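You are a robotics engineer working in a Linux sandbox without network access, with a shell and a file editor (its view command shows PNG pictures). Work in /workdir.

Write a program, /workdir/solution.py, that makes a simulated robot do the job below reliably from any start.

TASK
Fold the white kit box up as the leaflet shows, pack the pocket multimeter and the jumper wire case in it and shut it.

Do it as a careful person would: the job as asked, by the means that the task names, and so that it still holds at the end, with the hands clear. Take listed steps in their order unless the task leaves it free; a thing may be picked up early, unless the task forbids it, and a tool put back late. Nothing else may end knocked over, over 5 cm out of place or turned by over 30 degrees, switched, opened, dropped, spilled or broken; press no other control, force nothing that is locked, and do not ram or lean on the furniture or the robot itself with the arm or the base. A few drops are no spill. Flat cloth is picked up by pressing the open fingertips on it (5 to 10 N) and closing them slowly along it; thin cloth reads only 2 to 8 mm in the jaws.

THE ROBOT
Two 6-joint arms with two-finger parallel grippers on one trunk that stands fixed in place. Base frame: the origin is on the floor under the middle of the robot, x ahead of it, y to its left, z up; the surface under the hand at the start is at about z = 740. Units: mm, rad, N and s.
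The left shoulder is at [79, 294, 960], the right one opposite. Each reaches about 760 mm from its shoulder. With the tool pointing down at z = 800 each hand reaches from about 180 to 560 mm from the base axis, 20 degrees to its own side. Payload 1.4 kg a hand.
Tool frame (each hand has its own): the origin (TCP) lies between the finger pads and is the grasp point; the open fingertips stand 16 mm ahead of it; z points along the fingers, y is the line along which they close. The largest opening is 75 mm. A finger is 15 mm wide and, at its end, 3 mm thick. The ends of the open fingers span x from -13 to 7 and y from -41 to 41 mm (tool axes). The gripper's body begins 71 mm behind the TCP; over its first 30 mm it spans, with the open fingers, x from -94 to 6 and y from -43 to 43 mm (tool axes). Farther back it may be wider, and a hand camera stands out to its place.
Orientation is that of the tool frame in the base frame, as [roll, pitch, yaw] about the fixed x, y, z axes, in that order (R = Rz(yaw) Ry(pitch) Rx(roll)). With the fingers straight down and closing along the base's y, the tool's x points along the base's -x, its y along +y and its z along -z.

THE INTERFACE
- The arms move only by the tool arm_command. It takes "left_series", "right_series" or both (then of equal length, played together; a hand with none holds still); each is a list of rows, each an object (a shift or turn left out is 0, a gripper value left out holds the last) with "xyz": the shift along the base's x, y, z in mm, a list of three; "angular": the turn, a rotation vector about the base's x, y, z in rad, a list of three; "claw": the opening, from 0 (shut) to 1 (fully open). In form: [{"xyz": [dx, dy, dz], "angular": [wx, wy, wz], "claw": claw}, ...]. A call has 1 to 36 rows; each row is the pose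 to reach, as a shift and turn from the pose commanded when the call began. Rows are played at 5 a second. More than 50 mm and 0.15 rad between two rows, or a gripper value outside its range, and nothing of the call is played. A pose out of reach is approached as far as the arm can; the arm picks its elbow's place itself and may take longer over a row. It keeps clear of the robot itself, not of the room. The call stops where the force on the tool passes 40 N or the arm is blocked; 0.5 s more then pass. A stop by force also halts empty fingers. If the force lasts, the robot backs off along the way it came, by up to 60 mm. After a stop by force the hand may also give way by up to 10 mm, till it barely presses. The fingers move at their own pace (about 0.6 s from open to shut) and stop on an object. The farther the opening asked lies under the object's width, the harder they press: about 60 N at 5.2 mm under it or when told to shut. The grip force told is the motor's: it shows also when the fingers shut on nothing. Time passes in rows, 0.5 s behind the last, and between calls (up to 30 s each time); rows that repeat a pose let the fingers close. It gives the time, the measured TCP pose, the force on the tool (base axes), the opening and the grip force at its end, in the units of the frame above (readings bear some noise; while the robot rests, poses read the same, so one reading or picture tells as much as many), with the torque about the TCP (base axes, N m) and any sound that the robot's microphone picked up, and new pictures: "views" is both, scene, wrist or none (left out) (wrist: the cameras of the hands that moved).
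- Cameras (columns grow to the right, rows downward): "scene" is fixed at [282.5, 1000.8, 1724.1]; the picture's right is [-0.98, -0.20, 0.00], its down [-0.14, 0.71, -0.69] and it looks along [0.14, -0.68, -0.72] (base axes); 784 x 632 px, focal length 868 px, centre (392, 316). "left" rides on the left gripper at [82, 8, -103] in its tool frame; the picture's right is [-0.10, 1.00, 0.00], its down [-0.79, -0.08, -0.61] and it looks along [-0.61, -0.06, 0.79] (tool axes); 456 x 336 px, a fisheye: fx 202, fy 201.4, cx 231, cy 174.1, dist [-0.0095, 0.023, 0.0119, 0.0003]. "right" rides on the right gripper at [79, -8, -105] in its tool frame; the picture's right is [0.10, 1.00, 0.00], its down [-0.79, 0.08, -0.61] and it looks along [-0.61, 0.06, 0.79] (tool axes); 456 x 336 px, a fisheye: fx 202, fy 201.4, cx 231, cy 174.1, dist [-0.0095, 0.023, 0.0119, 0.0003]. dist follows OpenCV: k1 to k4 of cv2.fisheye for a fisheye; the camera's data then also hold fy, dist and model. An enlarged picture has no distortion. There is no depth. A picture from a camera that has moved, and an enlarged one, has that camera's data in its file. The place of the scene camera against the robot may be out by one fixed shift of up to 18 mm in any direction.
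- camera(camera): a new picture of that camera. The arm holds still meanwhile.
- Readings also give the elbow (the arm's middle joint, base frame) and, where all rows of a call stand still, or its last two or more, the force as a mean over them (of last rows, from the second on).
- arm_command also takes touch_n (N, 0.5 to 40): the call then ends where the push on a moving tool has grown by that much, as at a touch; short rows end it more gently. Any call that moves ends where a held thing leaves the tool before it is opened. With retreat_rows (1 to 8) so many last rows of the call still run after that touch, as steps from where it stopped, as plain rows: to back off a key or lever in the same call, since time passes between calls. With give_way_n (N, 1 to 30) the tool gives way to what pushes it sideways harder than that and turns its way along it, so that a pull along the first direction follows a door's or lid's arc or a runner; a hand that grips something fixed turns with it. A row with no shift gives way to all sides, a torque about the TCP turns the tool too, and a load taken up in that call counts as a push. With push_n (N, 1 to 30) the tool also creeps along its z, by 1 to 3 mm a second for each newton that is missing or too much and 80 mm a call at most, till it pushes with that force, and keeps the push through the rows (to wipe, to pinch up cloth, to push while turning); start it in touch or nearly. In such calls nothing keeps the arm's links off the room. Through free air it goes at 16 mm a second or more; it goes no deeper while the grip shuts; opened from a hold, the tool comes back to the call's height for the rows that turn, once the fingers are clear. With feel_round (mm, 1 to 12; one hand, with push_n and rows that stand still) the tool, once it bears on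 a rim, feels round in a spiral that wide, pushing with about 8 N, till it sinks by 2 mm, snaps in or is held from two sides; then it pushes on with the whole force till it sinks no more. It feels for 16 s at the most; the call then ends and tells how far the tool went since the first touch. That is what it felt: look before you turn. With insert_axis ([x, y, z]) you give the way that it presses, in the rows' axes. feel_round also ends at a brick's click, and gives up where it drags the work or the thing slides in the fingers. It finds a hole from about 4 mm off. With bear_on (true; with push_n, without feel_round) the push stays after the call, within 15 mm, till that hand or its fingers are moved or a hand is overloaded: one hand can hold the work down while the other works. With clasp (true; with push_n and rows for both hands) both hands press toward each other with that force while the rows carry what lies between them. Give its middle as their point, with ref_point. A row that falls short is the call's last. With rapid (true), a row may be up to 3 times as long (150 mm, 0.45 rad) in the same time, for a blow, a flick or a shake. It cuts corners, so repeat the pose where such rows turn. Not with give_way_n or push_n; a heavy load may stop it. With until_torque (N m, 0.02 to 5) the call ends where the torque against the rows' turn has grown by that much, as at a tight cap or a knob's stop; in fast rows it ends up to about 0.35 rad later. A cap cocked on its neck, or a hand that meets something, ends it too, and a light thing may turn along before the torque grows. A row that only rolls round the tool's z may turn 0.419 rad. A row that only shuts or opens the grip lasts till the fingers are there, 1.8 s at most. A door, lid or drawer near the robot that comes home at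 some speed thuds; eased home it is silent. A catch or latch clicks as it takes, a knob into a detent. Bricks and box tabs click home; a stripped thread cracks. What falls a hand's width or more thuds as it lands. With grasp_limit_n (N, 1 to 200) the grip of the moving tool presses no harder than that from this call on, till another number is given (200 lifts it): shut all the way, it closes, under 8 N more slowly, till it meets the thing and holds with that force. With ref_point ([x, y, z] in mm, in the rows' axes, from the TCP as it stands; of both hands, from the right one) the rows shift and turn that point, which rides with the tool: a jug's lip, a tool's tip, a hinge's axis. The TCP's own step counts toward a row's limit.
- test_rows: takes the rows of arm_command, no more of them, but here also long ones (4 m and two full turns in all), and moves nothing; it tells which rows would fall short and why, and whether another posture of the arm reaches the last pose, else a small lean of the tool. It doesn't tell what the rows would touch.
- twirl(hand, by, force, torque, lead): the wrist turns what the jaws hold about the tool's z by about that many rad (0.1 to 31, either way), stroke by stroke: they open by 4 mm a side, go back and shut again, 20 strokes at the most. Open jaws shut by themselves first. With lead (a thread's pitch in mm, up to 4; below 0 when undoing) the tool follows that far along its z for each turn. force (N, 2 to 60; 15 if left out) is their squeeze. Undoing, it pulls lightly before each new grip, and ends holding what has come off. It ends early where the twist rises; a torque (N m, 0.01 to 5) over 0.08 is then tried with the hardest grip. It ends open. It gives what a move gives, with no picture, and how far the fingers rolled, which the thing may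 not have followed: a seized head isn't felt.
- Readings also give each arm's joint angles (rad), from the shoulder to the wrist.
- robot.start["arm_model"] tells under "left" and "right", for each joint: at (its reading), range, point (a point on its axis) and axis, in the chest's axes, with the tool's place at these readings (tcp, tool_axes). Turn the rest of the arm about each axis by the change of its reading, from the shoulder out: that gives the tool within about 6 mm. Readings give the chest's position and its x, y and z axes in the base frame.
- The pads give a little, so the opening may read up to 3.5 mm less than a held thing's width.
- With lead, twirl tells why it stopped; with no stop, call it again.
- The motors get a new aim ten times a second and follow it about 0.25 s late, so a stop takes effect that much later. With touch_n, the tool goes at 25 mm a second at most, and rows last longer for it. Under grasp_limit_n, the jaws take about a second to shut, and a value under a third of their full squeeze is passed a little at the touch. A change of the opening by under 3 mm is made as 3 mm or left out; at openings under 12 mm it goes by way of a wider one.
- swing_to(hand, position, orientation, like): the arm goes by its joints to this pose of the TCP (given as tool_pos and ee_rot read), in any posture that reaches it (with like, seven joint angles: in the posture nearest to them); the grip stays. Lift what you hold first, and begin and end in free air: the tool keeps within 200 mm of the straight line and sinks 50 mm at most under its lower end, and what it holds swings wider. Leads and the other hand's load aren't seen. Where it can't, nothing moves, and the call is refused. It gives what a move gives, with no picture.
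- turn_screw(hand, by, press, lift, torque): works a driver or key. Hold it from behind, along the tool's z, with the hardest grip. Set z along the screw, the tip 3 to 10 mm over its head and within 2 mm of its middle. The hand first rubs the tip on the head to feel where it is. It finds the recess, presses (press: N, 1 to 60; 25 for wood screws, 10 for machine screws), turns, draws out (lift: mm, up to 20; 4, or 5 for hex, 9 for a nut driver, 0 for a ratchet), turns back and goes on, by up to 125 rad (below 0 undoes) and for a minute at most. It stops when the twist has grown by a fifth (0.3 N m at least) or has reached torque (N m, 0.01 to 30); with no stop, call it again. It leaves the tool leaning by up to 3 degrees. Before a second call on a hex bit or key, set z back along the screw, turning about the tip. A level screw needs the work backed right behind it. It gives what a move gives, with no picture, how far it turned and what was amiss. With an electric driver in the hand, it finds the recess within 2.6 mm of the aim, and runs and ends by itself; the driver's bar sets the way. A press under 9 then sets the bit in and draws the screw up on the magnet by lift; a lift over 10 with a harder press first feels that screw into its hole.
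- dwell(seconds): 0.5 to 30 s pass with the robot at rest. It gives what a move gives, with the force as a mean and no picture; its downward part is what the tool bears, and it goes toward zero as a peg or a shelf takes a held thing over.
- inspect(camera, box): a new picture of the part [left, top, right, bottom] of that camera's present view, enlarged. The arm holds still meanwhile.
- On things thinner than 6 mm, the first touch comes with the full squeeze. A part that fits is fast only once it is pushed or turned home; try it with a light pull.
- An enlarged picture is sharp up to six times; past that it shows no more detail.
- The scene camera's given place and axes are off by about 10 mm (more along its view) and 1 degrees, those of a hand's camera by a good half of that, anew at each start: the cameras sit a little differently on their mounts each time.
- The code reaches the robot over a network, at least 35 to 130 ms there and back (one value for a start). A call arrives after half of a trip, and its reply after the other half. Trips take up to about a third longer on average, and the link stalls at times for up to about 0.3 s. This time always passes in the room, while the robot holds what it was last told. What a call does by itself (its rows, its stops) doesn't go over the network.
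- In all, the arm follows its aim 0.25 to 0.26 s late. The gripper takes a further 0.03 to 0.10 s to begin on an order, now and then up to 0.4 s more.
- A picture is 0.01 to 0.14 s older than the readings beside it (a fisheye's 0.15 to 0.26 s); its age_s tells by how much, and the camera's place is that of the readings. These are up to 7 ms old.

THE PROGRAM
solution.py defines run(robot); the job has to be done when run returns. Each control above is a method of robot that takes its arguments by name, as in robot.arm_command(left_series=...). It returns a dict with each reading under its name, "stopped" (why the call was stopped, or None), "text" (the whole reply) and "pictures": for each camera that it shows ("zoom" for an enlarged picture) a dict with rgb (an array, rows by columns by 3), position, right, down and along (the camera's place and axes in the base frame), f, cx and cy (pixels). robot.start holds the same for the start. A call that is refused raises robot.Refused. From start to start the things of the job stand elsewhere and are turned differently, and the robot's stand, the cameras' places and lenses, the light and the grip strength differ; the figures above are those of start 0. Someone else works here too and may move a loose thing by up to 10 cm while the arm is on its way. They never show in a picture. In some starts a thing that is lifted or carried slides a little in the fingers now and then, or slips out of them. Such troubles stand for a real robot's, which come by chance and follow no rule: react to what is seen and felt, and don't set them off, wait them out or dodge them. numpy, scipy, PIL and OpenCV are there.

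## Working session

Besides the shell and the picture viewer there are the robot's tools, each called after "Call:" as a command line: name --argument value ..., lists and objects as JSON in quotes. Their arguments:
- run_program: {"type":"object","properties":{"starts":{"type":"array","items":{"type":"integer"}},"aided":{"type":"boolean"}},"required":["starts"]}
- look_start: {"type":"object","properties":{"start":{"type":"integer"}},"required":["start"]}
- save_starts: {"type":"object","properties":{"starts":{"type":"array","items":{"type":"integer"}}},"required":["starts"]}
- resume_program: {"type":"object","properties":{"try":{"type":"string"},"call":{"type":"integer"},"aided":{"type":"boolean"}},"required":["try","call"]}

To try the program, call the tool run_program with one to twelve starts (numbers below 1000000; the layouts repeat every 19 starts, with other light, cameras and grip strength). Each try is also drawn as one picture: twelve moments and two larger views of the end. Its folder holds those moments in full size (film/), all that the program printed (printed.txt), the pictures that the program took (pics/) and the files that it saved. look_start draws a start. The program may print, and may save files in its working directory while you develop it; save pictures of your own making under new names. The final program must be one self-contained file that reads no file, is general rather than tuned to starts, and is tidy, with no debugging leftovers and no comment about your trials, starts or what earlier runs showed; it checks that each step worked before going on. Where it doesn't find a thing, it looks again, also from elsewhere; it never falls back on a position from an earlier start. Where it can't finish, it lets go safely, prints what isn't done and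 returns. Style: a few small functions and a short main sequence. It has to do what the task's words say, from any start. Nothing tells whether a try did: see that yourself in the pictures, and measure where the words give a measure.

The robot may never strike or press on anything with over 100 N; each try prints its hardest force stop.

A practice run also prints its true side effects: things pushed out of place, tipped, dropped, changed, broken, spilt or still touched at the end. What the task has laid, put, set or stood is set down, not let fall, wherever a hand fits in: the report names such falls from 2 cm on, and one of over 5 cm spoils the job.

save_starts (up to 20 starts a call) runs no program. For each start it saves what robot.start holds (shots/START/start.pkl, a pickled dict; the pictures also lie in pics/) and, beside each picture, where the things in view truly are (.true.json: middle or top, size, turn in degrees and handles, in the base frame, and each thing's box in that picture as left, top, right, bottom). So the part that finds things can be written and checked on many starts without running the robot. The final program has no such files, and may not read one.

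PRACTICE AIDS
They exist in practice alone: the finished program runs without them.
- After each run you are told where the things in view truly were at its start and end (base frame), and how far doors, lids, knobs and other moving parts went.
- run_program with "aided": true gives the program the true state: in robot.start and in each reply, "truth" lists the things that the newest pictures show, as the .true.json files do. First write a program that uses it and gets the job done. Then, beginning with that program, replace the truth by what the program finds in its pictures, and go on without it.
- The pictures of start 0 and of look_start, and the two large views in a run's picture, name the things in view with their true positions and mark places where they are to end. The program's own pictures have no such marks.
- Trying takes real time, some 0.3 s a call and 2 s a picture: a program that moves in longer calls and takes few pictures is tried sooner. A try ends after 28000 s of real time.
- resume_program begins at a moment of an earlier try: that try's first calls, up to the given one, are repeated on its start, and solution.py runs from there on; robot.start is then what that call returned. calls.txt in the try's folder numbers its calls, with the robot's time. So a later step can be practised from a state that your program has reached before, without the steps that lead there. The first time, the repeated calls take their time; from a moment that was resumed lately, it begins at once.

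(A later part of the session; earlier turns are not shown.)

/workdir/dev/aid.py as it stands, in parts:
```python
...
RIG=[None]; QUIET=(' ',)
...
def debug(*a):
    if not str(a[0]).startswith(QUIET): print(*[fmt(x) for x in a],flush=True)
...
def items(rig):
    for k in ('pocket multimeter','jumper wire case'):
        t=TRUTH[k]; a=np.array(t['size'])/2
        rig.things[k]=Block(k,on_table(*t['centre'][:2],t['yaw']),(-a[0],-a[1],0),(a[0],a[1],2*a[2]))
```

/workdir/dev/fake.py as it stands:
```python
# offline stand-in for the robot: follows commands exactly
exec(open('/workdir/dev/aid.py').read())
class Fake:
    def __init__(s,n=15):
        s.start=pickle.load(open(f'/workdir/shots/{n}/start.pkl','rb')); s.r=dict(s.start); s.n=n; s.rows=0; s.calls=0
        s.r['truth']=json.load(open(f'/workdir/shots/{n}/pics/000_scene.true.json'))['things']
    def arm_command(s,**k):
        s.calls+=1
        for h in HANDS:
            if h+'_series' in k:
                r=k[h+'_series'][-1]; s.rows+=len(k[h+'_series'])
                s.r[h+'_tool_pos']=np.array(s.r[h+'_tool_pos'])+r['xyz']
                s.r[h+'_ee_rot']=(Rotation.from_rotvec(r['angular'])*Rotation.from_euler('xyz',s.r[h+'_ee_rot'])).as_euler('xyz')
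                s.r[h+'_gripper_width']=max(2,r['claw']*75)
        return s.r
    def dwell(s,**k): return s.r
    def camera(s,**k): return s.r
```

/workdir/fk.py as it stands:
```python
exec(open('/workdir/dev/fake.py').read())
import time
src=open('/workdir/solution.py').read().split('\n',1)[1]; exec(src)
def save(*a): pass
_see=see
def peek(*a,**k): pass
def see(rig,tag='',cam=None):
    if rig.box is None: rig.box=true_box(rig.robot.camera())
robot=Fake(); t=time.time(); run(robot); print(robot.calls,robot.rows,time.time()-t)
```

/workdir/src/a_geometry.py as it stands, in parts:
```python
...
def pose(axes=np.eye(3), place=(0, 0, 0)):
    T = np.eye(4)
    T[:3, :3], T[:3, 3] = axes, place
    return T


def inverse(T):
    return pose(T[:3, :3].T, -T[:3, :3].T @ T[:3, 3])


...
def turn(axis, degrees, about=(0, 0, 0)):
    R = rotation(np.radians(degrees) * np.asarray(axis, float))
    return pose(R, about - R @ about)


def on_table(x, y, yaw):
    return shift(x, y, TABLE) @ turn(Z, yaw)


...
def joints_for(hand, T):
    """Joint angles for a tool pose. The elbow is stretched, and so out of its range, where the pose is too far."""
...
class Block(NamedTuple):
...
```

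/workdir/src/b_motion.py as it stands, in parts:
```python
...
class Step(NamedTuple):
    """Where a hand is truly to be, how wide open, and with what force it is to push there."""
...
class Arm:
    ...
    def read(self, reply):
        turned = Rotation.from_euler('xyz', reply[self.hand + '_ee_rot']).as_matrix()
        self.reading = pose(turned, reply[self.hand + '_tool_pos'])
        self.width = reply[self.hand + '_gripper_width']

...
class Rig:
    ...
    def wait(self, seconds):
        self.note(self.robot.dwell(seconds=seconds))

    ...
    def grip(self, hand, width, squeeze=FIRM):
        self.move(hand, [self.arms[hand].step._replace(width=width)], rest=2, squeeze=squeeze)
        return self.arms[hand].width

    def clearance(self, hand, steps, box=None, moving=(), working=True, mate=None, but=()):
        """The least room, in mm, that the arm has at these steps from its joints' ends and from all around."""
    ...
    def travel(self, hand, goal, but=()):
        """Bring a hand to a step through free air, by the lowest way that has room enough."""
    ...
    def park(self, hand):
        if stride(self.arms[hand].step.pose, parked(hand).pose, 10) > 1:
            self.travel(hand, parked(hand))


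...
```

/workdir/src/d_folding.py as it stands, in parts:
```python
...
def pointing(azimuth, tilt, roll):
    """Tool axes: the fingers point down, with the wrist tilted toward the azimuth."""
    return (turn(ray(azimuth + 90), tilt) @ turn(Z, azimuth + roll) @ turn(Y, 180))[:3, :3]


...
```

View /workdir/m.png

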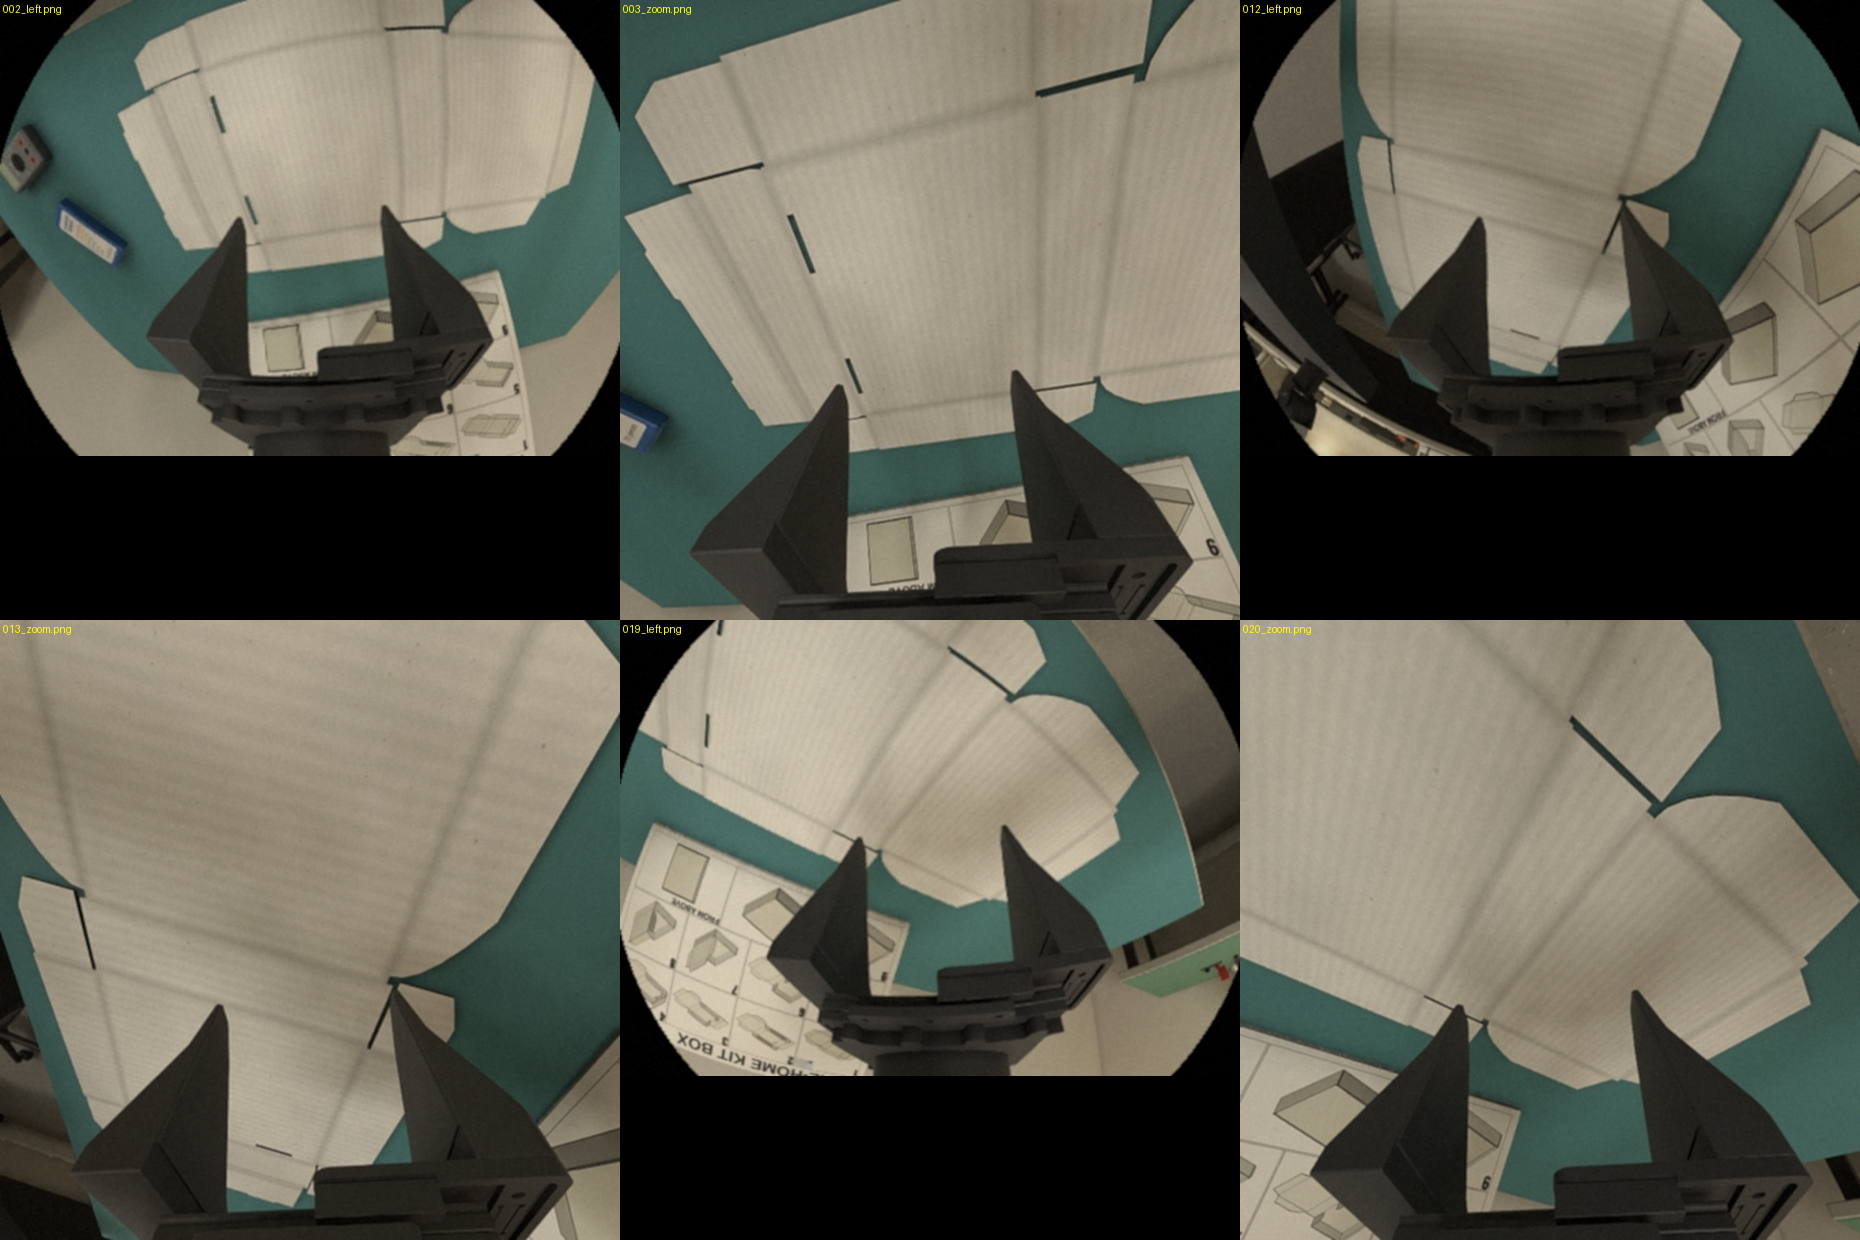

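```bash
cd /workdir && cp solution.py dev/s_shoehorn.py && cat > solution.py <<'E'
exec(open('/workdir/dev/aid.py').read())
def run(robot):
    rig=Rig(robot); RIG[0]=rig; rig.reply=robot.start
    rig.box=Box(on_table(380,100,0))
    rig.things['leaflet']=Block('leaflet',on_table(500,150,0)@turn(Y,27),(0,-350,0),(150,350,297))
    D=[]
    def shot(cam):
        r=robot.camera(camera=cam)
        if 'pictures' in r: D.append(dict(cam=cam,pic=r['pictures'].get(cam),reply={k:v for k,v in rig.reply.items() if k not in('pictures','truth')},truth=r.get('truth')))
    rig.park('right'); rig.park('left'); shot('scene')
    for hand in HANDS:
        s=SIDE[hand]
        if hand=='left': V=[(330,330,960,0,0,0),(370,100,970,180,20,180),(330,-20,950,0,0,0),(330,120,900,0,0,-90),(330,200,880,0,0,70),(350,100,830,90,35,-90),(380,150,820,90,40,0),(380,250,810,180,30,180),(300,100,800,0,0,-45),(420,150,800,180,15,90),(400,50,840,135,25,-100),(330,300,830,0,20,0)]
        else: V=[(330,-300,960,0,0,0),(420,-220,980,180,25,180),(330,-50,950,0,0,0),(330,0,900,0,0,90),(330,50,880,0,0,-30),(350,50,830,-90,35,90),(380,80,820,-90,40,0),(380,0,810,180,30,180),(300,0,800,0,0,45),(400,-50,800,180,15,-90),(400,100,840,-135,25,100),(300,100,830,-90,25,140)]
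        for x,y,z,a,t,r in V:
            st=Step(pose(pointing(a,t,r),(x,y,z)),WIDEST)
            c=rig.clearance(hand,[st],working=False)
            if c<5: debug('skip',hand,x,y,z,c,rig.tightest); continue
            rig.travel(hand,st); rig.wait(.5); shot(hand)
        for w in (40,10):
            rig.grip(hand,w); rig.wait(.5); shot(hand)
        rig.park(hand)
    pickle.dump(D,open('data.pkl','wb'))
E
python fk.py
```

```text
skip right 380 80 820 -44.1 joints
31 382 1.0461208820343018
```

Call:
run_program --starts '[0,1,2,3,4,5,6,7,8,9]' --aided true

```text
start 0: the program ran to its end; ended at 126 s after 86 calls; force stops 0; side effects: none; picture: runs/076_start0/film.png
truly, at the start (base frame, mm): white kit box middle [355.0, 145.0, 741.0], turned 22.0 degrees; pocket multimeter middle [308.0, -149.0, 751.0], turned 38.0 degrees; white kit box inside top [354.0, 147.0, 743.0], turned 22.0 degrees; jumper wire case middle [461.0, -93.0, 749.0], turned -78.0 degrees; white kit box back wall middle [315.0, 243.0, 741.0], turned to -0.0 degrees (shut 90.0, open 0.0); white kit box left front ear middle [284.0, 0.0, 741.0], turned to -0.0 degrees (shut 90.0, open 0.0); white kit box right side middle [466.0, 191.0, 741.0], turned to 0.0 degrees (shut 90.0, open 0.0); white kit box right back ear middle [426.0, 288.0, 741.0], turned to 0.0 degrees (shut 90.0, open 0.0); white kit box left side middle [243.0, 100.0, 741.0], turned to 0.0 degrees (shut 90.0, open 0.0); white kit box inner wall middle [415.0, -1.0, 741.0], turned to 0.0 degrees (shut 90.0, open 0.0); white kit box left back ear middle [204.0, 197.0, 741.0], turned to 0.0 degrees (shut 90.0, open 0.0); white kit box front wall middle [395.0, 48.0, 741.0], turned to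 -0.0 degrees (shut 90.0, open 0.0); white kit box wall top middle [405.0, 23.0, 741.0], turned to -0.0 degrees (shut 90.0, open 0.0); white kit box lid middle [277.0, 335.0, 741.0], turned to -0.0 degrees (shut 90.0, open 0.0); white kit box right front ear middle [506.0, 92.0, 741.0], turned to -0.0 degrees (shut 90.0, open 0.0); white kit box right lid wing middle [377.0, 380.0, 741.0], turned to 0.0 degrees (shut 90.0, open 0.0)
truly, at the end (base frame, mm): white kit box middle [355.0, 145.0, 741.0], turned 22.0 degrees; pocket multimeter middle [308.0, -149.0, 751.0], turned 38.0 degrees; white kit box inside top [354.0, 147.0, 743.0], turned 22.0 degrees; jumper wire case middle [461.0, -93.0, 749.0], turned -78.0 degrees; white kit box lid flap middle [240.0, 424.0, 741.0], turned to 0.0 degrees (shut 90.0, open 0.0); white kit box right lid wing middle [377.0, 380.0, 741.0], turned to 0.0 degrees (shut 90.0, open 0.0); white kit box lid middle [277.0, 335.0, 741.0], turned to -0.0 degrees (shut 90.0, open 0.0); white kit box left lid wing middle [174.0, 296.0, 741.0], turned to 0.0 degrees (shut 90.0, open 0.0); white kit box right back ear middle [426.0, 288.0, 741.0], turned to 0.0 degrees (shut 90.0, open 0.0); white kit box back wall middle [315.0, 243.0, 741.0], turned to -0.0 degrees (shut 90.0, open 0.0); white kit box left back ear middle [204.0, 197.0, 741.0], turned to 0.0 degrees (shut 90.0, open 0.0); white kit box right side middle [466.0, 191.0, 741.0], turned to 0.0 degrees (shut 90.0, open 0.0)
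truly, parts that move: white kit box back wall turns from 90 (shut) to 0 (open) degrees: -0 at the start, -0 to -0 on the way, -0 at the end; white kit box left front ear turns from 90 (shut) to 0 (open) degrees: -0 at the start, -0 to -0 on the way, -0 at the end; white kit box right side turns from 90 (shut) to 0 (open) degrees: 0 at the start, 0 to 0 on the way, 0 at the end; white kit box right back ear turns from 90 (shut) to 0 (open) degrees: 0 at the start, 0 to 0 on the way, 0 at the end; white kit box left side turns from 90 (shut) to 0 (open) degrees: 0 at the start, 0 to 0 on the way, 0 at the end; white kit box inner wall turns from 90 (shut) to 0 (open) degrees: 0 at the start, 0 to 0 on the way, 0 at the end; white kit box left back ear turns from 90 (shut) to 0 (open) degrees: 0 at the start, 0 to 0 on the way, 0 at the end; white kit box front wall turns from 90 (shut) to 0 (open) degrees: -0 at the start, -0 to -0 on the way, -0 at the end
skip right 380 80 820 -44.1 joints

start 1: the program ran to its end; ended at 125 s after 86 calls; force stops 0; side effects: none; picture: runs/076_start1/film.png
truly, at the start (base frame, mm): white kit box middle [266.0, 37.0, 741.0], turned -2.0 degrees; pocket multimeter middle [323.0, -246.0, 751.0], turned -104.0 degrees; white kit box inside top [266.0, 39.0, 743.0], turned -2.0 degrees; jumper wire case middle [484.0, -216.0, 749.0], turned -145.0 degrees; white kit box back wall middle [270.0, 143.0, 741.0], turned to -0.0 degrees (shut 90.0, open 0.0); white kit box right back ear middle [390.0, 137.0, 741.0], turned to 0.0 degrees (shut 90.0, open 0.0); white kit box right side middle [386.0, 33.0, 741.0], turned to 0.0 degrees (shut 90.0, open 0.0); white kit box lid middle [274.0, 242.0,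 741.0], turned to 0.0 degrees (shut 90.0, open 0.0); white kit box right lid wing middle [384.0, 241.0, 741.0], turned to 0.0 degrees (shut 90.0, open 0.0); white kit box front wall middle [262.0, -68.0, 741.0], turned to -0.0 degrees (shut 90.0, open 0.0); white kit box right front ear middle [381.0, -75.0, 741.0], turned to -0.0 degrees (shut 90.0, open 0.0); white kit box left back ear middle [150.0, 147.0, 741.0], turned to 0.0 degrees (shut 90.0, open 0.0); white kit box left side middle [146.0, 42.0, 741.0], turned to 0.0 degrees (shut 90.0, open 0.0); white kit box wall top middle [261.0, -95.0, 741.0], turned to -0.0 degrees (shut 90.0, open 0.0); white kit box inner wall middle [260.0, -121.0, 741.0], turned to 0.0 degrees (shut 90.0, open 0.0); white kit box left lid wing middle [164.0, 250.0, 741.0], turned to 0.0 degrees (shut 90.0, open 0.0)
truly, at the end (base frame, mm): white kit box middle [266.0, 37.0, 741.0], turned -2.0 degrees; pocket multimeter middle [323.0, -246.0, 751.0], turned -104.0 degrees; white kit box inside top [266.0, 39.0, 743.0], turned -2.0 degrees; jumper wire case middle [484.0, -216.0, 749.0], turned -145.0 degrees; white kit box lid flap middle [277.0, 338.0, 741.0], turned to 0.0 degrees (shut 90.0, open 0.0); white kit box lid middle [274.0, 242.0, 741.0], turned to 0.0 degrees (shut 90.0, open 0.0); white kit box right lid wing middle [384.0, 241.0, 741.0], turned to 0.0 degrees (shut 90.0, open 0.0); white kit box left lid wing middle [164.0, 250.0, 741.0], turned to 0.0 degrees (shut 90.0, open 0.0); white kit box back wall middle [270.0, 143.0, 741.0], turned to -0.0 degrees (shut 90.0, open 0.0); white kit box right back ear middle [390.0, 137.0, 741.0], turned to 0.0 degrees (shut 90.0, open 0.0)
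truly, parts that move: white kit box back wall turns from 90 (shut) to 0 (open) degrees: -0 at the start, -0 to -0 on the way, -0 at the end; white kit box right back ear turns from 90 (shut) to 0 (open) degrees: 0 at the start, 0 to 0 on the way, 0 at the end; white kit box right side turns from 90 (shut) to 0 (open) degrees: 0 at the start, 0 to 0 on the way, 0 at the end; white kit box lid turns from 90 (shut) to 0 (open) degrees: 0 at the start, 0 to 0 on the way, 0 at the end; white kit box right lid wing turns from 90 (shut) to 0 (open) degrees: 0 at the start, 0 to 0 on the way, 0 at the end; white kit box front wall turns from 90 (shut) to 0 (open) degrees: -0 at the start, -0 to -0 on the way, -0 at the end; white kit box right front ear turns from 90 (shut) to 0 (open) degrees: -0 at the start, -0 to -0 on the way, -0 at the end; white kit box left back ear turns from 90 (shut) to 0 (open) degrees: 0 at the start, 0 to 0 on the way, 0 at the end
travel right 4.4 joints
skip right 380 80 820 -44.1 joints

start 2: the program ran to its end; ended at 132 s after 86 calls; force stops 0; side effects: none; picture: runs/076_start2/film.png
truly, at the start (base frame, mm): white kit box middle [298.0, 143.0, 741.0], turned 2.0 degrees; pocket multimeter middle [252.0, -182.0, 751.0], turned -140.0 degrees; white kit box inside top [298.0, 145.0, 743.0], turned 2.0 degrees; jumper wire case middle [410.0, -170.0, 749.0], turned -52.0 degrees; white kit box back wall middle [294.0, 248.0, 741.0], turned to -0.0 degrees (shut 90.0, open 0.0); white kit box front wall middle [302.0, 38.0, 741.0], turned to -0.0 degrees (shut 90.0, open 0.0); white kit box left side middle [178.0, 138.0, 741.0], turned to 0.0 degrees (shut 90.0, open 0.0); white kit box inner wall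 middle [304.0, -15.0, 741.0], turned to 0.0 degrees (shut 90.0, open 0.0); white kit box right side middle [418.0, 148.0, 741.0], turned to 0.0 degrees (shut 90.0, open 0.0); white kit box wall top middle [303.0, 11.0, 741.0], turned to -0.0 degrees (shut 90.0, open 0.0); white kit box left back ear middle [174.0, 243.0, 741.0], turned to 0.0 degrees (shut 90.0, open 0.0); white kit box right back ear middle [414.0, 253.0, 741.0], turned to 0.0 degrees (shut 90.0, open 0.0); white kit box left front ear middle [182.0, 31.0, 741.0], turned to -0.0 degrees (shut 90.0, open 0.0); white kit box right front ear middle [422.0, 41.0, 741.0], turned to -0.0 degrees (shut 90.0, open 0.0); white kit box lid middle [290.0, 348.0, 741.0], turned to 0.0 degrees (shut 90.0, open 0.0); white kit box left lid wing middle [180.0, 347.0, 741.0], turned to 0.0 degrees (shut 90.0, open 0.0)
truly, at the end (base frame, mm): white kit box middle [298.0, 143.0, 741.0], turned 2.0 degrees; pocket multimeter middle [252.0, -182.0, 751.0], turned -140.0 degrees; white kit box inside top [298.0, 145.0, 743.0], turned 2.0 degrees; jumper wire case middle [410.0, -170.0, 749.0], turned -52.0 degrees; white kit box lid flap middle [286.0, 444.0, 741.0], turned to 0.0 degrees (shut 90.0, open 0.0); white kit box lid middle [290.0, 348.0, 741.0], turned to 0.0 degrees (shut 90.0, open 0.0); white kit box right lid wing middle [400.0, 356.0, 741.0], turned to 0.0 degrees (shut 90.0, open 0.0); white kit box left lid wing middle [180.0, 347.0, 741.0], turned to 0.0 degrees (shut 90.0, open 0.0); white kit box back wall middle [294.0, 248.0, 741.0], turned to -0.0 degrees (shut 90.0, open 0.0); white kit box right back ear middle [414.0, 253.0, 741.0], turned to 0.0 degrees (shut 90.0, open 0.0); white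 kit box left back ear middle [174.0, 243.0, 741.0], turned to 0.0 degrees (shut 90.0, open 0.0)
truly, parts that move: white kit box back wall turns from 90 (shut) to 0 (open) degrees: -0 at the start, -0 to -0 on the way, -0 at the end; white kit box front wall turns from 90 (shut) to 0 (open) degrees: -0 at the start, -0 to -0 on the way, -0 at the end; white kit box left side turns from 90 (shut) to 0 (open) degrees: 0 at the start, 0 to 0 on the way, 0 at the end; white kit box inner wall turns from 90 (shut) to 0 (open) degrees: 0 at the start, 0 to 0 on the way, 0 at the end; white kit box right side turns from 90 (shut) to 0 (open) degrees: 0 at the start, 0 to 0 on the way, 0 at the end; white kit box wall top turns from 90 (shut) to 0 (open) degrees: -0 at the start, -0 to -0 on the way, -0 at the end; white kit box left back ear turns from 90 (shut) to 0 (open) degrees: 0 at the start, 0 to 0 on the way, 0 at the end; white kit box right back ear turns from 90 (shut) to 0 (open) degrees: 0 at the start, 0 to 0 on the way, 0 at the end
skip right 380 80 820 -44.1 joints

start 3: the program ran to its end; ended at 127 s after 86 calls; force stops 0; side effects: none; picture: runs/076_start3/film.png
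truly, at the start (base frame, mm): white kit box middle [498.0, 268.0, 741.0], turned -15.0 degrees; pocket multimeter middle [415.0, -128.0, 751.0], turned -148.0 degrees; white kit box inside top [498.0, 270.0, 743.0], turned -15.0 degrees; jumper wire case middle [549.0, -12.0, 749.0], turned 157.0 degrees; white kit box left side middle [382.0, 299.0, 741.0], turned to 0.0 degrees (shut 90.0, open 0.0); white kit box left back ear middle [409.0, 400.0, 741.0], turned to 0.0 degrees (shut 90.0, open 0.0); white kit box left front ear middle [355.0, 195.0, 741.0], turned to -0.0 degrees (shut 90.0, open 0.0); white kit box back wall middle [525.0, 370.0, 741.0], turned to -0.0 degrees (shut 90.0, open 0.0); white kit box front wall middle [471.0, 166.0, 741.0], turned to -0.0 degrees (shut 90.0, open 0.0); white kit box left lid wing middle [444.0, 498.0, 741.0], turned to 0.0 degrees (shut 90.0, open 0.0); white kit box wall top middle [464.0, 140.0, 741.0], turned to -0.0 degrees (shut 90.0, open 0.0); white kit box inner wall middle [458.0, 115.0, 741.0], turned to 0.0 degrees (shut 90.0, open 0.0); white kit box lid middle [550.0, 467.0, 741.0], turned to 0.0 degrees (shut 90.0, open 0.0); white kit box right side middle [614.0, 238.0, 741.0], turned to 0.0 degrees (shut 90.0, open 0.0); white kit box right back ear middle [641.0, 339.0, 741.0], turned to 0.0 degrees (shut 90.0, open 0.0); white kit box right front ear middle [587.0, 134.0, 741.0], turned to -0.0 degrees (shut 90.0, open 0.0)
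truly, at the end (base frame, mm): white kit box middle [498.0, 268.0, 741.0], turned -15.0 degrees; pocket multimeter middle [415.0, -128.0, 751.0], turned -148.0 degrees; white kit box inside top [498.0, 270.0, 743.0], turned -15.0 degrees; jumper wire case middle [549.0, -12.0, 749.0], turned 157.0 degrees; white kit box left back ear middle [409.0, 400.0, 741.0], turned to 0.0 degrees (shut 90.0, open 0.0); white kit box left lid wing middle [444.0, 498.0, 741.0], turned to 0.0 degrees (shut 90.0, open 0.0); white kit box left side middle [382.0, 299.0, 741.0], turned to 0.0 degrees (shut 90.0, open 0.0); white kit box back wall middle [525.0, 370.0, 741.0], turned to -0.0 degrees (shut 90.0, open 0.0); white kit box lid middle [550.0, 467.0, 741.0], turned to 0.0 degrees (shut 90.0, open 0.0); white kit box left front ear middle [355.0, 195.0, 741.0], turned to -0.0 degrees (shut 90.0, open 0.0); white kit box lid flap middle [574.0, 559.0, 741.0], turned to 0.0 degrees (shut 90.0, open 0.0)
truly, parts that move: white kit box left side turns from 90 (shut) to 0 (open) degrees: 0 at the start, 0 to 0 on the way, 0 at the end; white kit box left back ear turns from 90 (shut) to 0 (open) degrees: 0 at the start, 0 to 0 on the way, 0 at the end; white kit box left front ear turns from 90 (shut) to 0 (open) degrees: -0 at the start, -0 to -0 on the way, -0 at the end; white kit box back wall turns from 90 (shut) to 0 (open) degrees: -0 at the start, -0 to -0 on the way, -0 at the end; white kit box front wall turns from 90 (shut) to 0 (open) degrees: -0 at the start, -0 to -0 on the way, -0 at the end; white kit box left lid wing turns from 90 (shut) to 0 (open) degrees: 0 at the start, 0 to 0 on the way, 0 at the end; white kit box wall top turns from 90 (shut) to 0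 (open) degrees: -0 at the start, -0 to -0 on the way, -0 at the end; white kit box inner wall turns from 90 (shut) to 0 (open) degrees: 0 at the start, 0 to 0 on the way, 0 at the end
skip right 380 80 820 -44.1 joints

start 4: the program ran to its end; ended at 129 s after 86 calls; force stops 0; side effects: none; picture: runs/076_start4/film.png
truly, at the start (base frame, mm): white kit box middle [493.0, 102.0, 741.0], turned 22.0 degrees; pocket multimeter middle [454.0, -315.0, 751.0], turned 154.0 degrees; white kit box inside top [492.0, 103.0, 743.0], turned 22.0 degrees; jumper wire case middle [720.0, -138.0, 749.0], turned 144.0 degrees; white kit box lid flap middle [381.0, 381.0, 741.0], turned to 0.0 degrees (shut 90.0, open 0.0); white kit box lid middle [417.0, 292.0, 741.0], turned to 0.0 degrees (shut 90.0, open 0.0); white kit box right lid wing middle [518.0, 336.0, 741.0], turned to 0.0 degrees (shut 90.0, open 0.0); white kit box left lid wing middle [313.0, 255.0, 741.0], turned to 0.0 degrees (shut 90.0, open 0.0); white kit box back wall middle [454.0, 200.0, 741.0], turned to -0.0 degrees (shut 90.0, open 0.0); white kit box right back ear middle [565.0, 243.0, 741.0], turned to 0.0 degrees (shut 90.0, open 0.0); white kit box left back ear middle [342.0, 155.0, 741.0], turned to 0.0 degrees (shut 90.0, open 0.0)
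truly, at the end (base frame, mm): white kit box middle [493.0, 102.0, 741.0], turned 22.0 degrees; pocket multimeter middle [454.0, -315.0, 751.0], turned 154.0 degrees; white kit box inside top [492.0, 103.0, 743.0], turned 22.0 degrees; jumper wire case middle [720.0, -138.0, 749.0], turned 144.0 degrees; white kit box lid flap middle [381.0, 381.0, 741.0], turned to 0.0 degrees (shut 90.0, open 0.0); white kit box lid middle [417.0, 292.0, 741.0], turned to 0.0 degrees (shut 90.0, open 0.0); white kit box left lid wing middle [313.0, 255.0, 741.0], turned to 0.0 degrees (shut 90.0, open 0.0); white kit box right lid wing middle [518.0, 336.0, 741.0], turned to 0.0 degrees (shut 90.0, open 0.0); white kit box back wall middle [454.0, 200.0, 741.0], turned to -0.0 degrees (shut 90.0, open 0.0); white kit box left back ear middle [342.0, 155.0, 741.0], turned to 0.0 degrees (shut 90.0, open 0.0)
truly, parts that move: white kit box lid flap turns from 90 (shut) to 0 (open) degrees: 0 at the start, 0 to 0 on the way, 0 at the end; white kit box lid turns from 90 (shut) to 0 (open) degrees: 0 at the start, 0 to 0 on the way, 0 at the end; white kit box right lid wing turns from 90 (shut) to 0 (open) degrees: 0 at the start, 0 to 0 on the way, 0 at the end; white kit box left lid wing turns from 90 (shut) to 0 (open) degrees: 0 at the start, 0 to 0 on the way, 0 at the end; white kit box back wall turns from 90 (shut) to 0 (open) degrees: -0 at the start, -0 to -0 on the way, -0 at the end; white kit box right back ear turns from 90 (shut) to 0 (open) degrees: 0 at the start, 0 to 0 on the way, 0 at the end; white kit box left back ear turns from 90 (shut) to 0 (open) degrees: 0 at the start, 0 to 0 on the way, 0 at the end; white kit box left side turns from 90 (shut) to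 0 (open) degrees: 0 at the start, 0 to 0 on the way, 0 at the end
skip right 380 80 820 -44.1 joints

start 5: the program ran to its end; ended at 129 s after 86 calls; force stops 0; side effects: none; picture: runs/076_start5/film.png
truly, at the start (base frame, mm): white kit box middle [305.0, 24.0, 741.0], turned 3.0 degrees; pocket multimeter middle [419.0, -316.0, 751.0], turned -54.0 degrees; white kit box inside top [305.0, 26.0, 743.0], turned 3.0 degrees; jumper wire case middle [489.0, -167.0, 749.0], turned -86.0 degrees; white kit box inner wall middle [312.0, -134.0, 741.0], turned to 0.0 degrees (shut 90.0, open 0.0); white kit box back wall middle [300.0, 129.0, 741.0], turned to -0.0 degrees (shut 90.0, open 0.0); white kit box left side middle [185.0, 19.0, 741.0], turned to 0.0 degrees (shut 90.0, open 0.0); white kit box left back ear middle [181.0, 123.0, 741.0], turned to 0.0 degrees (shut 90.0, open 0.0); white kit box wall top middle [311.0, -108.0, 741.0], turned to -0.0 degrees (shut 90.0, open 0.0); white kit box front wall middle [310.0, -81.0, 741.0], turned to -0.0 degrees (shut 90.0, open 0.0); white kit box right side middle [425.0, 30.0, 741.0], turned to 0.0 degrees (shut 90.0, open 0.0); white kit box left front ear middle [190.0, -89.0, 741.0], turned to -0.0 degrees (shut 90.0, open 0.0); white kit box right back ear middle [420.0, 134.0, 741.0], turned to 0.0 degrees (shut 90.0, open 0.0); white kit box lid middle [296.0, 229.0, 741.0], turned to 0.0 degrees (shut 90.0, open 0.0); white kit box left lid wing middle [186.0, 227.0, 741.0], turned to 0.0 degrees (shut 90.0, open 0.0); white kit box right front ear middle [430.0, -78.0, 741.0], turned to -0.0 degrees (shut 90.0, open 0.0)
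truly, at the end (base frame, mm): white kit box middle [305.0, 24.0, 741.0], turned 3.0 degrees; pocket multimeter middle [419.0, -316.0, 751.0], turned -54.0 degrees; white kit box inside top [305.0, 26.0, 743.0], turned 3.0 degrees; jumper wire case middle [489.0, -167.0, 749.0], turned -86.0 degrees; white kit box lid flap middle [292.0, 325.0, 741.0], turned to 0.0 degrees (shut 90.0, open 0.0); white kit box lid middle [296.0, 229.0, 741.0], turned to 0.0 degrees (shut 90.0, open 0.0); white kit box right lid wing middle [406.0, 237.0, 741.0], turned to 0.0 degrees (shut 90.0, open 0.0); white kit box left lid wing middle [186.0, 227.0, 741.0], turned to 0.0 degrees (shut 90.0, open 0.0); white kit box inner wall middle [312.0, -134.0, 741.0], turned to 0.0 degrees (shut 90.0, open 0.0)
truly, parts that move: white kit box inner wall turns from 90 (shut) to 0 (open) degrees: 0 at the start, 0 to 0 on the way, 0 at the end; white kit box back wall turns from 90 (shut) to 0 (open) degrees: -0 at the start, -0 to -0 on the way, -0 at the end; white kit box left side turns from 90 (shut) to 0 (open) degrees: 0 at the start, 0 to 0 on the way, 0 at the end; white kit box left back ear turns from 90 (shut) to 0 (open) degrees: 0 at the start, 0 to 0 on the way, 0 at the end; white kit box wall top turns from 90 (shut) to 0 (open) degrees: -0 at the start, -0 to -0 on the way, -0 at the end; white kit box front wall turns from 90 (shut) to 0 (open) degrees: -0 at the start, -0 to -0 on the way, -0 at the end; white kit box right side turns from 90 (shut) to 0 (open) degrees: 0 at the start, 0 to 0 on the way, 0 at the end; white kit box left front ear turns from 90 (shut) to 0 (open) degrees: -0 at the start, -0 to -0 on the way, -0 at the end
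skip right 380 80 820 -44.1 joints

start 6: the program ran to its end; ended at 126 s after 86 calls; force stops 0; side effects: none; picture: runs/076_start6/film.png
truly, at the start (base frame, mm): white kit box middle [284.0, 235.0, 741.0], turned 7.0 degrees; pocket multimeter middle [552.0, -140.0, 751.0], turned 7.0 degrees; white kit box inside top [284.0, 236.0, 743.0], turned 7.0 degrees; jumper wire case middle [320.0, -125.0, 749.0], turned -85.0 degrees; white kit box right side middle [403.0, 249.0, 741.0], turned to 0.0 degrees (shut 90.0, open 0.0); white kit box front wall middle [297.0, 130.0, 741.0], turned to -0.0 degrees (shut 90.0, open 0.0); white kit box right front ear middle [416.0, 142.0, 741.0], turned to -0.0 degrees (shut 90.0, open 0.0); white kit box wall top middle [300.0, 103.0, 741.0], turned to -0.0 degrees (shut 90.0, open 0.0); white kit box inner wall middle [303.0, 77.0, 741.0], turned to 0.0 degrees (shut 90.0, open 0.0); white kit box back wall middle [271.0, 339.0, 741.0], turned to -0.0 degrees (shut 90.0, open 0.0); white kit box right back ear middle [390.0, 353.0, 741.0], turned to 0.0 degrees (shut 90.0, open 0.0); white kit box left side middle [165.0, 220.0, 741.0], turned to 0.0 degrees (shut 90.0, open 0.0); white kit box left front ear middle [178.0, 114.0, 741.0], turned to -0.0 degrees (shut 90.0, open 0.0); white kit box left back ear middle [152.0, 324.0, 741.0], turned to 0.0 degrees (shut 90.0, open 0.0); white kit box lid middle [259.0, 438.0, 741.0], turned to 0.0 degrees (shut 90.0, open 0.0); white kit box right lid wing middle [368.0, 455.0, 741.0], turned to 0.0 degrees (shut 90.0, open 0.0)
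truly, at the end (base frame, mm): white kit box middle [284.0, 235.0, 741.0], turned 7.0 degrees; pocket multimeter middle [552.0, -140.0, 751.0], turned 7.0 degrees; white kit box inside top [284.0, 236.0, 743.0], turned 7.0 degrees; jumper wire case middle [320.0, -125.0, 749.0], turned -85.0 degrees; white kit box lid middle [259.0, 438.0, 741.0], turned to 0.0 degrees (shut 90.0, open 0.0); white kit box right lid wing middle [368.0, 455.0, 741.0], turned to 0.0 degrees (shut 90.0, open 0.0); white kit box lid flap middle [248.0, 533.0, 741.0], turned to 0.0 degrees (shut 90.0, open 0.0); white kit box back wall middle [271.0, 339.0, 741.0], turned to -0.0 degrees (shut 90.0, open 0.0); white kit box right back ear middle [390.0, 353.0, 741.0], turned to 0.0 degrees (shut 90.0, open 0.0); white kit box left lid wing middle [149.0, 428.0, 741.0], turned to 0.0 degrees (shut 90.0, open 0.0); white kit box left back ear middle [152.0, 324.0, 741.0], turned to 0.0 degrees (shut 90.0, open 0.0); white kit box right side middle [403.0, 249.0, 741.0], turned to 0.0 degrees (shut 90.0, open 0.0); white kit box left side middle [165.0, 220.0, 741.0], turned to 0.0 degrees (shut 90.0, open 0.0); white kit box front wall middle [297.0, 130.0, 741.0], turned to -0.0 degrees (shut 90.0, open 0.0); white kit box right front ear middle [416.0, 142.0, 741.0], turned to -0.0 degrees (shut 90.0, open 0.0)
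truly, parts that move: white kit box right side turns from 90 (shut) to 0 (open) degrees: 0 at the start, 0 to 0 on the way, 0 at the end; white kit box front wall turns from 90 (shut) to 0 (open) degrees: -0 at the start, -0 to -0 on the way, -0 at the end; white kit box right front ear turns from 90 (shut) to 0 (open) degrees: -0 at the start, -0 to -0 on the way, -0 at the end; white kit box wall top turns from 90 (shut) to 0 (open) degrees: -0 at the start, -0 to -0 on the way, -0 at the end; white kit box inner wall turns from 90 (shut) to 0 (open) degrees: 0 at the start, 0 to 0 on the way, 0 at the end; white kit box back wall turns from 90 (shut) to 0 (open) degrees: -0 at the start, -0 to -0 on the way, -0 at the end; white kit box right back ear turns from 90 (shut) to 0 (open) degrees: 0 at the start, 0 to 0 on the way, 0 at the end; white kit box left side turns from 90 (shut) to 0 (open) degrees: 0 at the start, 0 to 0 on the way, 0 at the end
skip right 380 80 820 -44.1 joints

start 7: the program ran to its end; ended at 131 s after 86 calls; force stops 0; side effects: none; picture: runs/076_start7/film.png
truly, at the start (base frame, mm): white kit box middle [277.0, 149.0, 741.0], turned 8.0 degrees; pocket multimeter middle [248.0, -201.0, 751.0], turned -151.0 degrees; white kit box inside top [276.0, 151.0, 743.0], turned 8.0 degrees; jumper wire case middle [556.0, -142.0, 749.0], turned 11.0 degrees; white kit box right side middle [396.0, 167.0, 741.0], turned to 0.0 degrees (shut 90.0, open 0.0); white kit box right back ear middle [380.0, 270.0, 741.0], turned to 0.0 degrees (shut 90.0, open 0.0); white kit box back wall middle [262.0, 254.0, 741.0], turned to -0.0 degrees (shut 90.0, open 0.0); white kit box right lid wing middle [356.0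, 371.0, 741.0], turned to 0.0 degrees (shut 90.0, open 0.0); white kit box front wall middle [292.0, 45.0, 741.0], turned to -0.0 degrees (shut 90.0, open 0.0); white kit box lid middle [247.0, 353.0, 741.0], turned to 0.0 degrees (shut 90.0, open 0.0); white kit box right front ear middle [411.0, 60.0, 741.0], turned to -0.0 degrees (shut 90.0, open 0.0); white kit box left side middle [158.0, 132.0, 741.0], turned to 0.0 degrees (shut 90.0, open 0.0); white kit box left back ear middle [143.0, 236.0, 741.0], turned to 0.0 degrees (shut 90.0, open 0.0); white kit box wall top middle [296.0, 19.0, 741.0], turned to -0.0 degrees (shut 90.0, open 0.0); white kit box inner wall middle [299.0, -7.0, 741.0], turned to 0.0 degrees (shut 90.0, open 0.0); white kit box left lid wing middle [138.0, 340.0, 741.0], turned to 0.0 degrees (shut 90.0, open 0.0)
truly, at the end (base frame, mm): white kit box middle [277.0, 149.0, 741.0], turned 8.0 degrees; pocket multimeter middle [248.0, -201.0, 751.0], turned -151.0 degrees; white kit box inside top [276.0, 151.0, 743.0], turned 8.0 degrees; jumper wire case middle [556.0, -142.0, 749.0], turned 11.0 degrees; white kit box lid flap middle [233.0, 447.0, 741.0], turned to 0.0 degrees (shut 90.0, open 0.0); white kit box right lid wing middle [356.0, 371.0, 741.0], turned to 0.0 degrees (shut 90.0, open 0.0); white kit box lid middle [247.0, 353.0, 741.0], turned to 0.0 degrees (shut 90.0, open 0.0); white kit box left lid wing middle [138.0, 340.0, 741.0], turned to 0.0 degrees (shut 90.0, open 0.0); white kit box right back ear middle [380.0, 270.0, 741.0], turned to 0.0 degrees (shut 90.0, open 0.0); white kit box back wall middle [262.0, 254.0, 741.0], turned to -0.0 degrees (shut 90.0, open 0.0); white kit box left back ear middle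 [143.0, 236.0, 741.0], turned to 0.0 degrees (shut 90.0, open 0.0); white kit box right side middle [396.0, 167.0, 741.0], turned to 0.0 degrees (shut 90.0, open 0.0)
truly, parts that move: white kit box right side turns from 90 (shut) to 0 (open) degrees: 0 at the start, 0 to 0 on the way, 0 at the end; white kit box right back ear turns from 90 (shut) to 0 (open) degrees: 0 at the start, 0 to 0 on the way, 0 at the end; white kit box back wall turns from 90 (shut) to 0 (open) degrees: -0 at the start, -0 to -0 on the way, -0 at the end; white kit box right lid wing turns from 90 (shut) to 0 (open) degrees: 0 at the start, 0 to 0 on the way, 0 at the end; white kit box front wall turns from 90 (shut) to 0 (open) degrees: -0 at the start, -0 to -0 on the way, -0 at the end; white kit box lid turns from 90 (shut) to 0 (open) degrees: 0 at the start, 0 to 0 on the way, 0 at the end; white kit box right front ear turns from 90 (shut) to 0 (open) degrees: -0 at the start, -0 to -0 on the way, -0 at the end; white kit box left side turns from 90 (shut) to 0 (open) degrees: 0 at the start, 0 to 0 on the way, 0 at the end
skip right 380 80 820 -44.1 joints

start 8: the program ran to its end; ended at 128 s after 86 calls; force stops 0; side effects: none; picture: runs/076_start8/film.png
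truly, at the start (base frame, mm): white kit box middle [370.0, 169.0, 741.0], turned -31.0 degrees; pocket multimeter middle [262.0, -174.0, 751.0], turned -84.0 degrees; white kit box inside top [370.0, 170.0, 743.0], turned -31.0 degrees; jumper wire case middle [541.0, -139.0, 749.0], turned 62.0 degrees; white kit box left side middle [267.0, 231.0, 741.0], turned to 0.0 degrees (shut 90.0, open 0.0); white kit box back wall middle [424.0, 259.0, 741.0], turned to -0.0 degrees (shut 90.0, open 0.0); white kit box front wall middle [315.0, 79.0, 741.0], turned to -0.0 degrees (shut 90.0, open 0.0); white kit box left back ear middle [321.0, 320.0, 741.0], turned to 0.0 degrees (shut 90.0, open 0.0); white kit box wall top middle [301.0, 56.0, 741.0], turned to -0.0 degrees (shut 90.0, open 0.0); white kit box left front ear middle [211.0, 139.0, 741.0], turned to -0.0 degrees (shut 90.0, open 0.0); white kit box right side middle [472.0, 107.0, 741.0], turned to 0.0 degrees (shut 90.0, open 0.0); white kit box inner wall middle [288.0, 33.0, 741.0], turned to 0.0 degrees (shut 90.0, open 0.0); white kit box right back ear middle [526.0, 196.0, 741.0], turned to 0.0 degrees (shut 90.0, open 0.0); white kit box right front ear middle [417.0, 15.0, 741.0], turned to -0.0 degrees (shut 90.0, open 0.0); white kit box lid middle [476.0, 345.0, 741.0], turned to 0.0 degrees (shut 90.0, open 0.0); white kit box left lid wing middle [383.0, 404.0, 741.0], turned to 0.0 degrees (shut 90.0, open 0.0)
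truly, at the end (base frame, mm): white kit box middle [370.0, 169.0, 741.0], turned -31.0 degrees; pocket multimeter middle [262.0, -174.0, 751.0], turned -84.0 degrees; white kit box inside top [370.0, 170.0, 743.0], turned -31.0 degrees; jumper wire case middle [541.0, -139.0, 749.0], turned 62.0 degrees; white kit box left lid wing middle [383.0, 404.0, 741.0], turned to 0.0 degrees (shut 90.0, open 0.0); white kit box left back ear middle [321.0, 320.0, 741.0], turned to 0.0 degrees (shut 90.0, open 0.0); white kit box lid middle [476.0, 345.0, 741.0], turned to 0.0 degrees (shut 90.0, open 0.0); white kit box lid flap middle [525.0, 426.0, 741.0], turned to 0.0 degrees (shut 90.0, open 0.0); white kit box left side middle [267.0, 231.0, 741.0], turned to 0.0 degrees (shut 90.0, open 0.0); white kit box back wall middle [424.0, 259.0, 741.0], turned to -0.0 degrees (shut 90.0, open 0.0); white kit box right lid wing middle [571.0, 290.0, 741.0], turned to 0.0 degrees (shut 90.0, open 0.0); white kit box left front ear middle [211.0, 139.0, 741.0], turned to -0.0 degrees (shut 90.0, open 0.0)
truly, parts that move: white kit box left side turns from 90 (shut) to 0 (open) degrees: 0 at the start, 0 to 0 on the way, 0 at the end; white kit box back wall turns from 90 (shut) to 0 (open) degrees: -0 at the start, -0 to -0 on the way, -0 at the end; white kit box front wall turns from 90 (shut) to 0 (open) degrees: -0 at the start, -0 to -0 on the way, -0 at the end; white kit box left back ear turns from 90 (shut) to 0 (open) degrees: 0 at the start, 0 to 0 on the way, 0 at the end; white kit box wall top turns from 90 (shut) to 0 (open) degrees: -0 at the start, -0 to -0 on the way, -0 at the end; white kit box left front ear turns from 90 (shut) to 0 (open) degrees: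 -0 at the start, -0 to -0 on the way, -0 at the end; white kit box right side turns from 90 (shut) to 0 (open) degrees: 0 at the start, 0 to 0 on the way, 0 at the end; white kit box inner wall turns from 90 (shut) to 0 (open) degrees: 0 at the start, 0 to 0 on the way, 0 at the end
skip right 380 80 820 -44.1 joints

start 9: the program ran to its end; ended at 129 s after 86 calls; force stops 0; side effects: none; picture: runs/076_start9/film.png
truly, at the start (base frame, mm): white kit box middle [429.0, -24.0, 741.0], turned -28.0 degrees; pocket multimeter middle [461.0, -344.0, 751.0], turned -59.0 degrees; white kit box inside top [430.0, -22.0, 743.0], turned -28.0 degrees; jumper wire case middle [648.0, -174.0, 749.0], turned 82.0 degrees; white kit box inner wall middle [354.0, -164.0, 741.0], turned to 0.0 degrees (shut 90.0, open 0.0); white kit box wall top middle [367.0, -141.0, 741.0], turned to -0.0 degrees (shut 90.0, open 0.0); white kit box right front ear middle [484.0, -175.0, 741.0], turned to -0.0 degrees (shut 90.0, open 0.0); white kit box front wall middle [379.0, -117.0, 741.0], turned to -0.0 degrees (shut 90.0, open 0.0); white kit box left front ear middle [272.0, -62.0, 741.0], turned to -0.0 degrees (shut 90.0, open 0.0); white kit box left lid wing middle [429.0, 212.0, 741.0], turned to 0.0 degrees (shut 90.0, open 0.0); white kit box right side middle [535.0, -80.0, 741.0], turned to 0.0 degrees (shut 90.0, open 0.0); white kit box left back ear middle [372.0, 125.0, 741.0], turned to 0.0 degrees (shut 90.0, open 0.0); white kit box left side middle [323.0, 33.0, 741.0], turned to 0.0 degrees (shut 90.0, open 0.0); white kit box lid flap middle [570.0, 242.0, 741.0], turned to 0.0 degrees (shut 90.0, open 0.0); white kit box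 lid middle [525.0, 157.0, 741.0], turned to 0.0 degrees (shut 90.0, open 0.0); white kit box back wall middle [478.0, 69.0, 741.0], turned to -0.0 degrees (shut 90.0, open 0.0)
truly, at the end (base frame, mm): white kit box middle [429.0, -24.0, 741.0], turned -28.0 degrees; pocket multimeter middle [461.0, -344.0, 751.0], turned -59.0 degrees; white kit box inside top [430.0, -22.0, 743.0], turned -28.0 degrees; jumper wire case middle [648.0, -174.0, 749.0], turned 82.0 degrees; white kit box left lid wing middle [429.0, 212.0, 741.0], turned to 0.0 degrees (shut 90.0, open 0.0); white kit box inner wall middle [354.0, -164.0, 741.0], turned to 0.0 degrees (shut 90.0, open 0.0)
truly, parts that move: white kit box inner wall turns from 90 (shut) to 0 (open) degrees: 0 at the start, 0 to 0 on the way, 0 at the end; white kit box wall top turns from 90 (shut) to 0 (open) degrees: -0 at the start, -0 to -0 on the way, -0 at the end; white kit box right front ear turns from 90 (shut) to 0 (open) degrees: -0 at the start, -0 to -0 on the way, -0 at the end; white kit box front wall turns from 90 (shut) to 0 (open) degrees: -0 at the start, -0 to -0 on the way, -0 at the end; white kit box left front ear turns from 90 (shut) to 0 (open) degrees: -0 at the start, -0 to -0 on the way, -0 at the end; white kit box left lid wing turns from 90 (shut) to 0 (open) degrees: 0 at the start, 0 to 0 on the way, 0 at the end; white kit box right side turns from 90 (shut) to 0 (open) degrees: 0 at the start, 0 to 0 on the way, 0 at the end; white kit box left back ear turns from 90 (shut) to 0 (open) degrees: 0 at the start, 0 to 0 on the way, 0 at the end
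skip right 380 80 820 -44.1 joints
```

```bash
cd /workdir && cat > dev/t.py <<'E'
exec(open('/workdir/dev/aid.py').read())
np.set_printoptions(precision=2)
ims=[]
for n in range(10):
    D=pickle.load(open(f'/workdir/runs/076_start{n}/data.pkl','rb'))
    for h in HANDS:
        S=[d for d in D if d['cam']==h]
        a=Arm(h,S[0]['reply']); c=S[0]['pic']
        C=pose(np.array([c['right'],c['down'],c['along']]).T,c['position']); M=inverse(a.reading)@C
        q=np.array(S[0]['reply'][h+'_joint angles'])[[0,1,3,4,5,6]]
        if n<4: print(n,h,M[:3,3],M[:3,2],np.degrees(joints_for(h,a.reading)-q),c['f'],c['fy'],c['cx'],c['cy'],c['dist'])
        if n<6 and h=='left' or n<2: ims.append(np.max([d['pic']['rgb'] for d in S[:-2]],0)[130:300,90:380])
    if n==0: ims2=[d['pic']['rgb'][130:300,90:380] for d in D if d['cam']=='left'][-2:]+[d['pic']['rgb'][130:300,90:380] for d in D if d['cam']=='right'][-2:]
ims+=ims2
im=np.vstack([np.hstack(ims[k:k+3]) for k in (0,3,6,9)])
cv2.imwrite('m.png',cv2.resize(im,None,fx=2,fy=2,interpolation=cv2.INTER_CUBIC)[...,::-1])
E
python dev/t.py
```

```text
0 left [  82.15    7.4  -103.02] [-0.61 -0.06  0.79] [-0.03  0.2  -0.17  0.01 -0.07  0.12] 202.0 201.4 231.0 174.1 [-0.01  0.02  0.01  0.  ]
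0 right [  79.95   -7.99 -104.18] [-0.61  0.06  0.79] [ 0.06  0.18 -0.22  0.08  0.01  0.1 ] 202.0 201.4 231.0 174.1 [-0.01  0.02  0.01  0.  ]
1 left [  78.44    8.21 -105.12] [-0.61 -0.06  0.79] [ 0.03  0.17 -0.12 -0.03 -0.05  0.06] 202.0 201.4 231.0 174.1 [-0.01  0.02  0.01  0.  ]
1 right [  78.49   -7.9  -104.52] [-0.61  0.06  0.79] [-0.    0.14 -0.1  -0.07  0.01  0.02] 202.0 201.4 231.0 174.1 [-0.01  0.02  0.01  0.  ]
2 left [  79.75    7.31 -105.03] [-0.61 -0.06  0.79] [ 0.07  0.14 -0.14  0.06  0.04  0.05] 202.0 201.4 231.0 174.1 [-0.01  0.02  0.01  0.  ]
2 right [  79.79   -7.95 -104.53] [-0.61  0.06  0.79] [-0.06  0.14 -0.12 -0.04  0.01 -0.02] 202.0 201.4 231.0 174.1 [-0.01  0.02  0.01  0.  ]
3 left [  78.52    7.76 -104.86] [-0.61 -0.06  0.79] [ 0.03  0.15 -0.09  0.03 -0.02  0.  ] 202.0 201.4 231.0 174.1 [-0.01  0.02  0.01  0.  ]
3 right [  78.66   -8.12 -104.8 ] [-0.61  0.06  0.79] [ 0.04  0.03  0.03 -0.08 -0.05  0.01] 202.0 201.4 231.0 174.1 [-0.01  0.02  0.01  0.  ]
```

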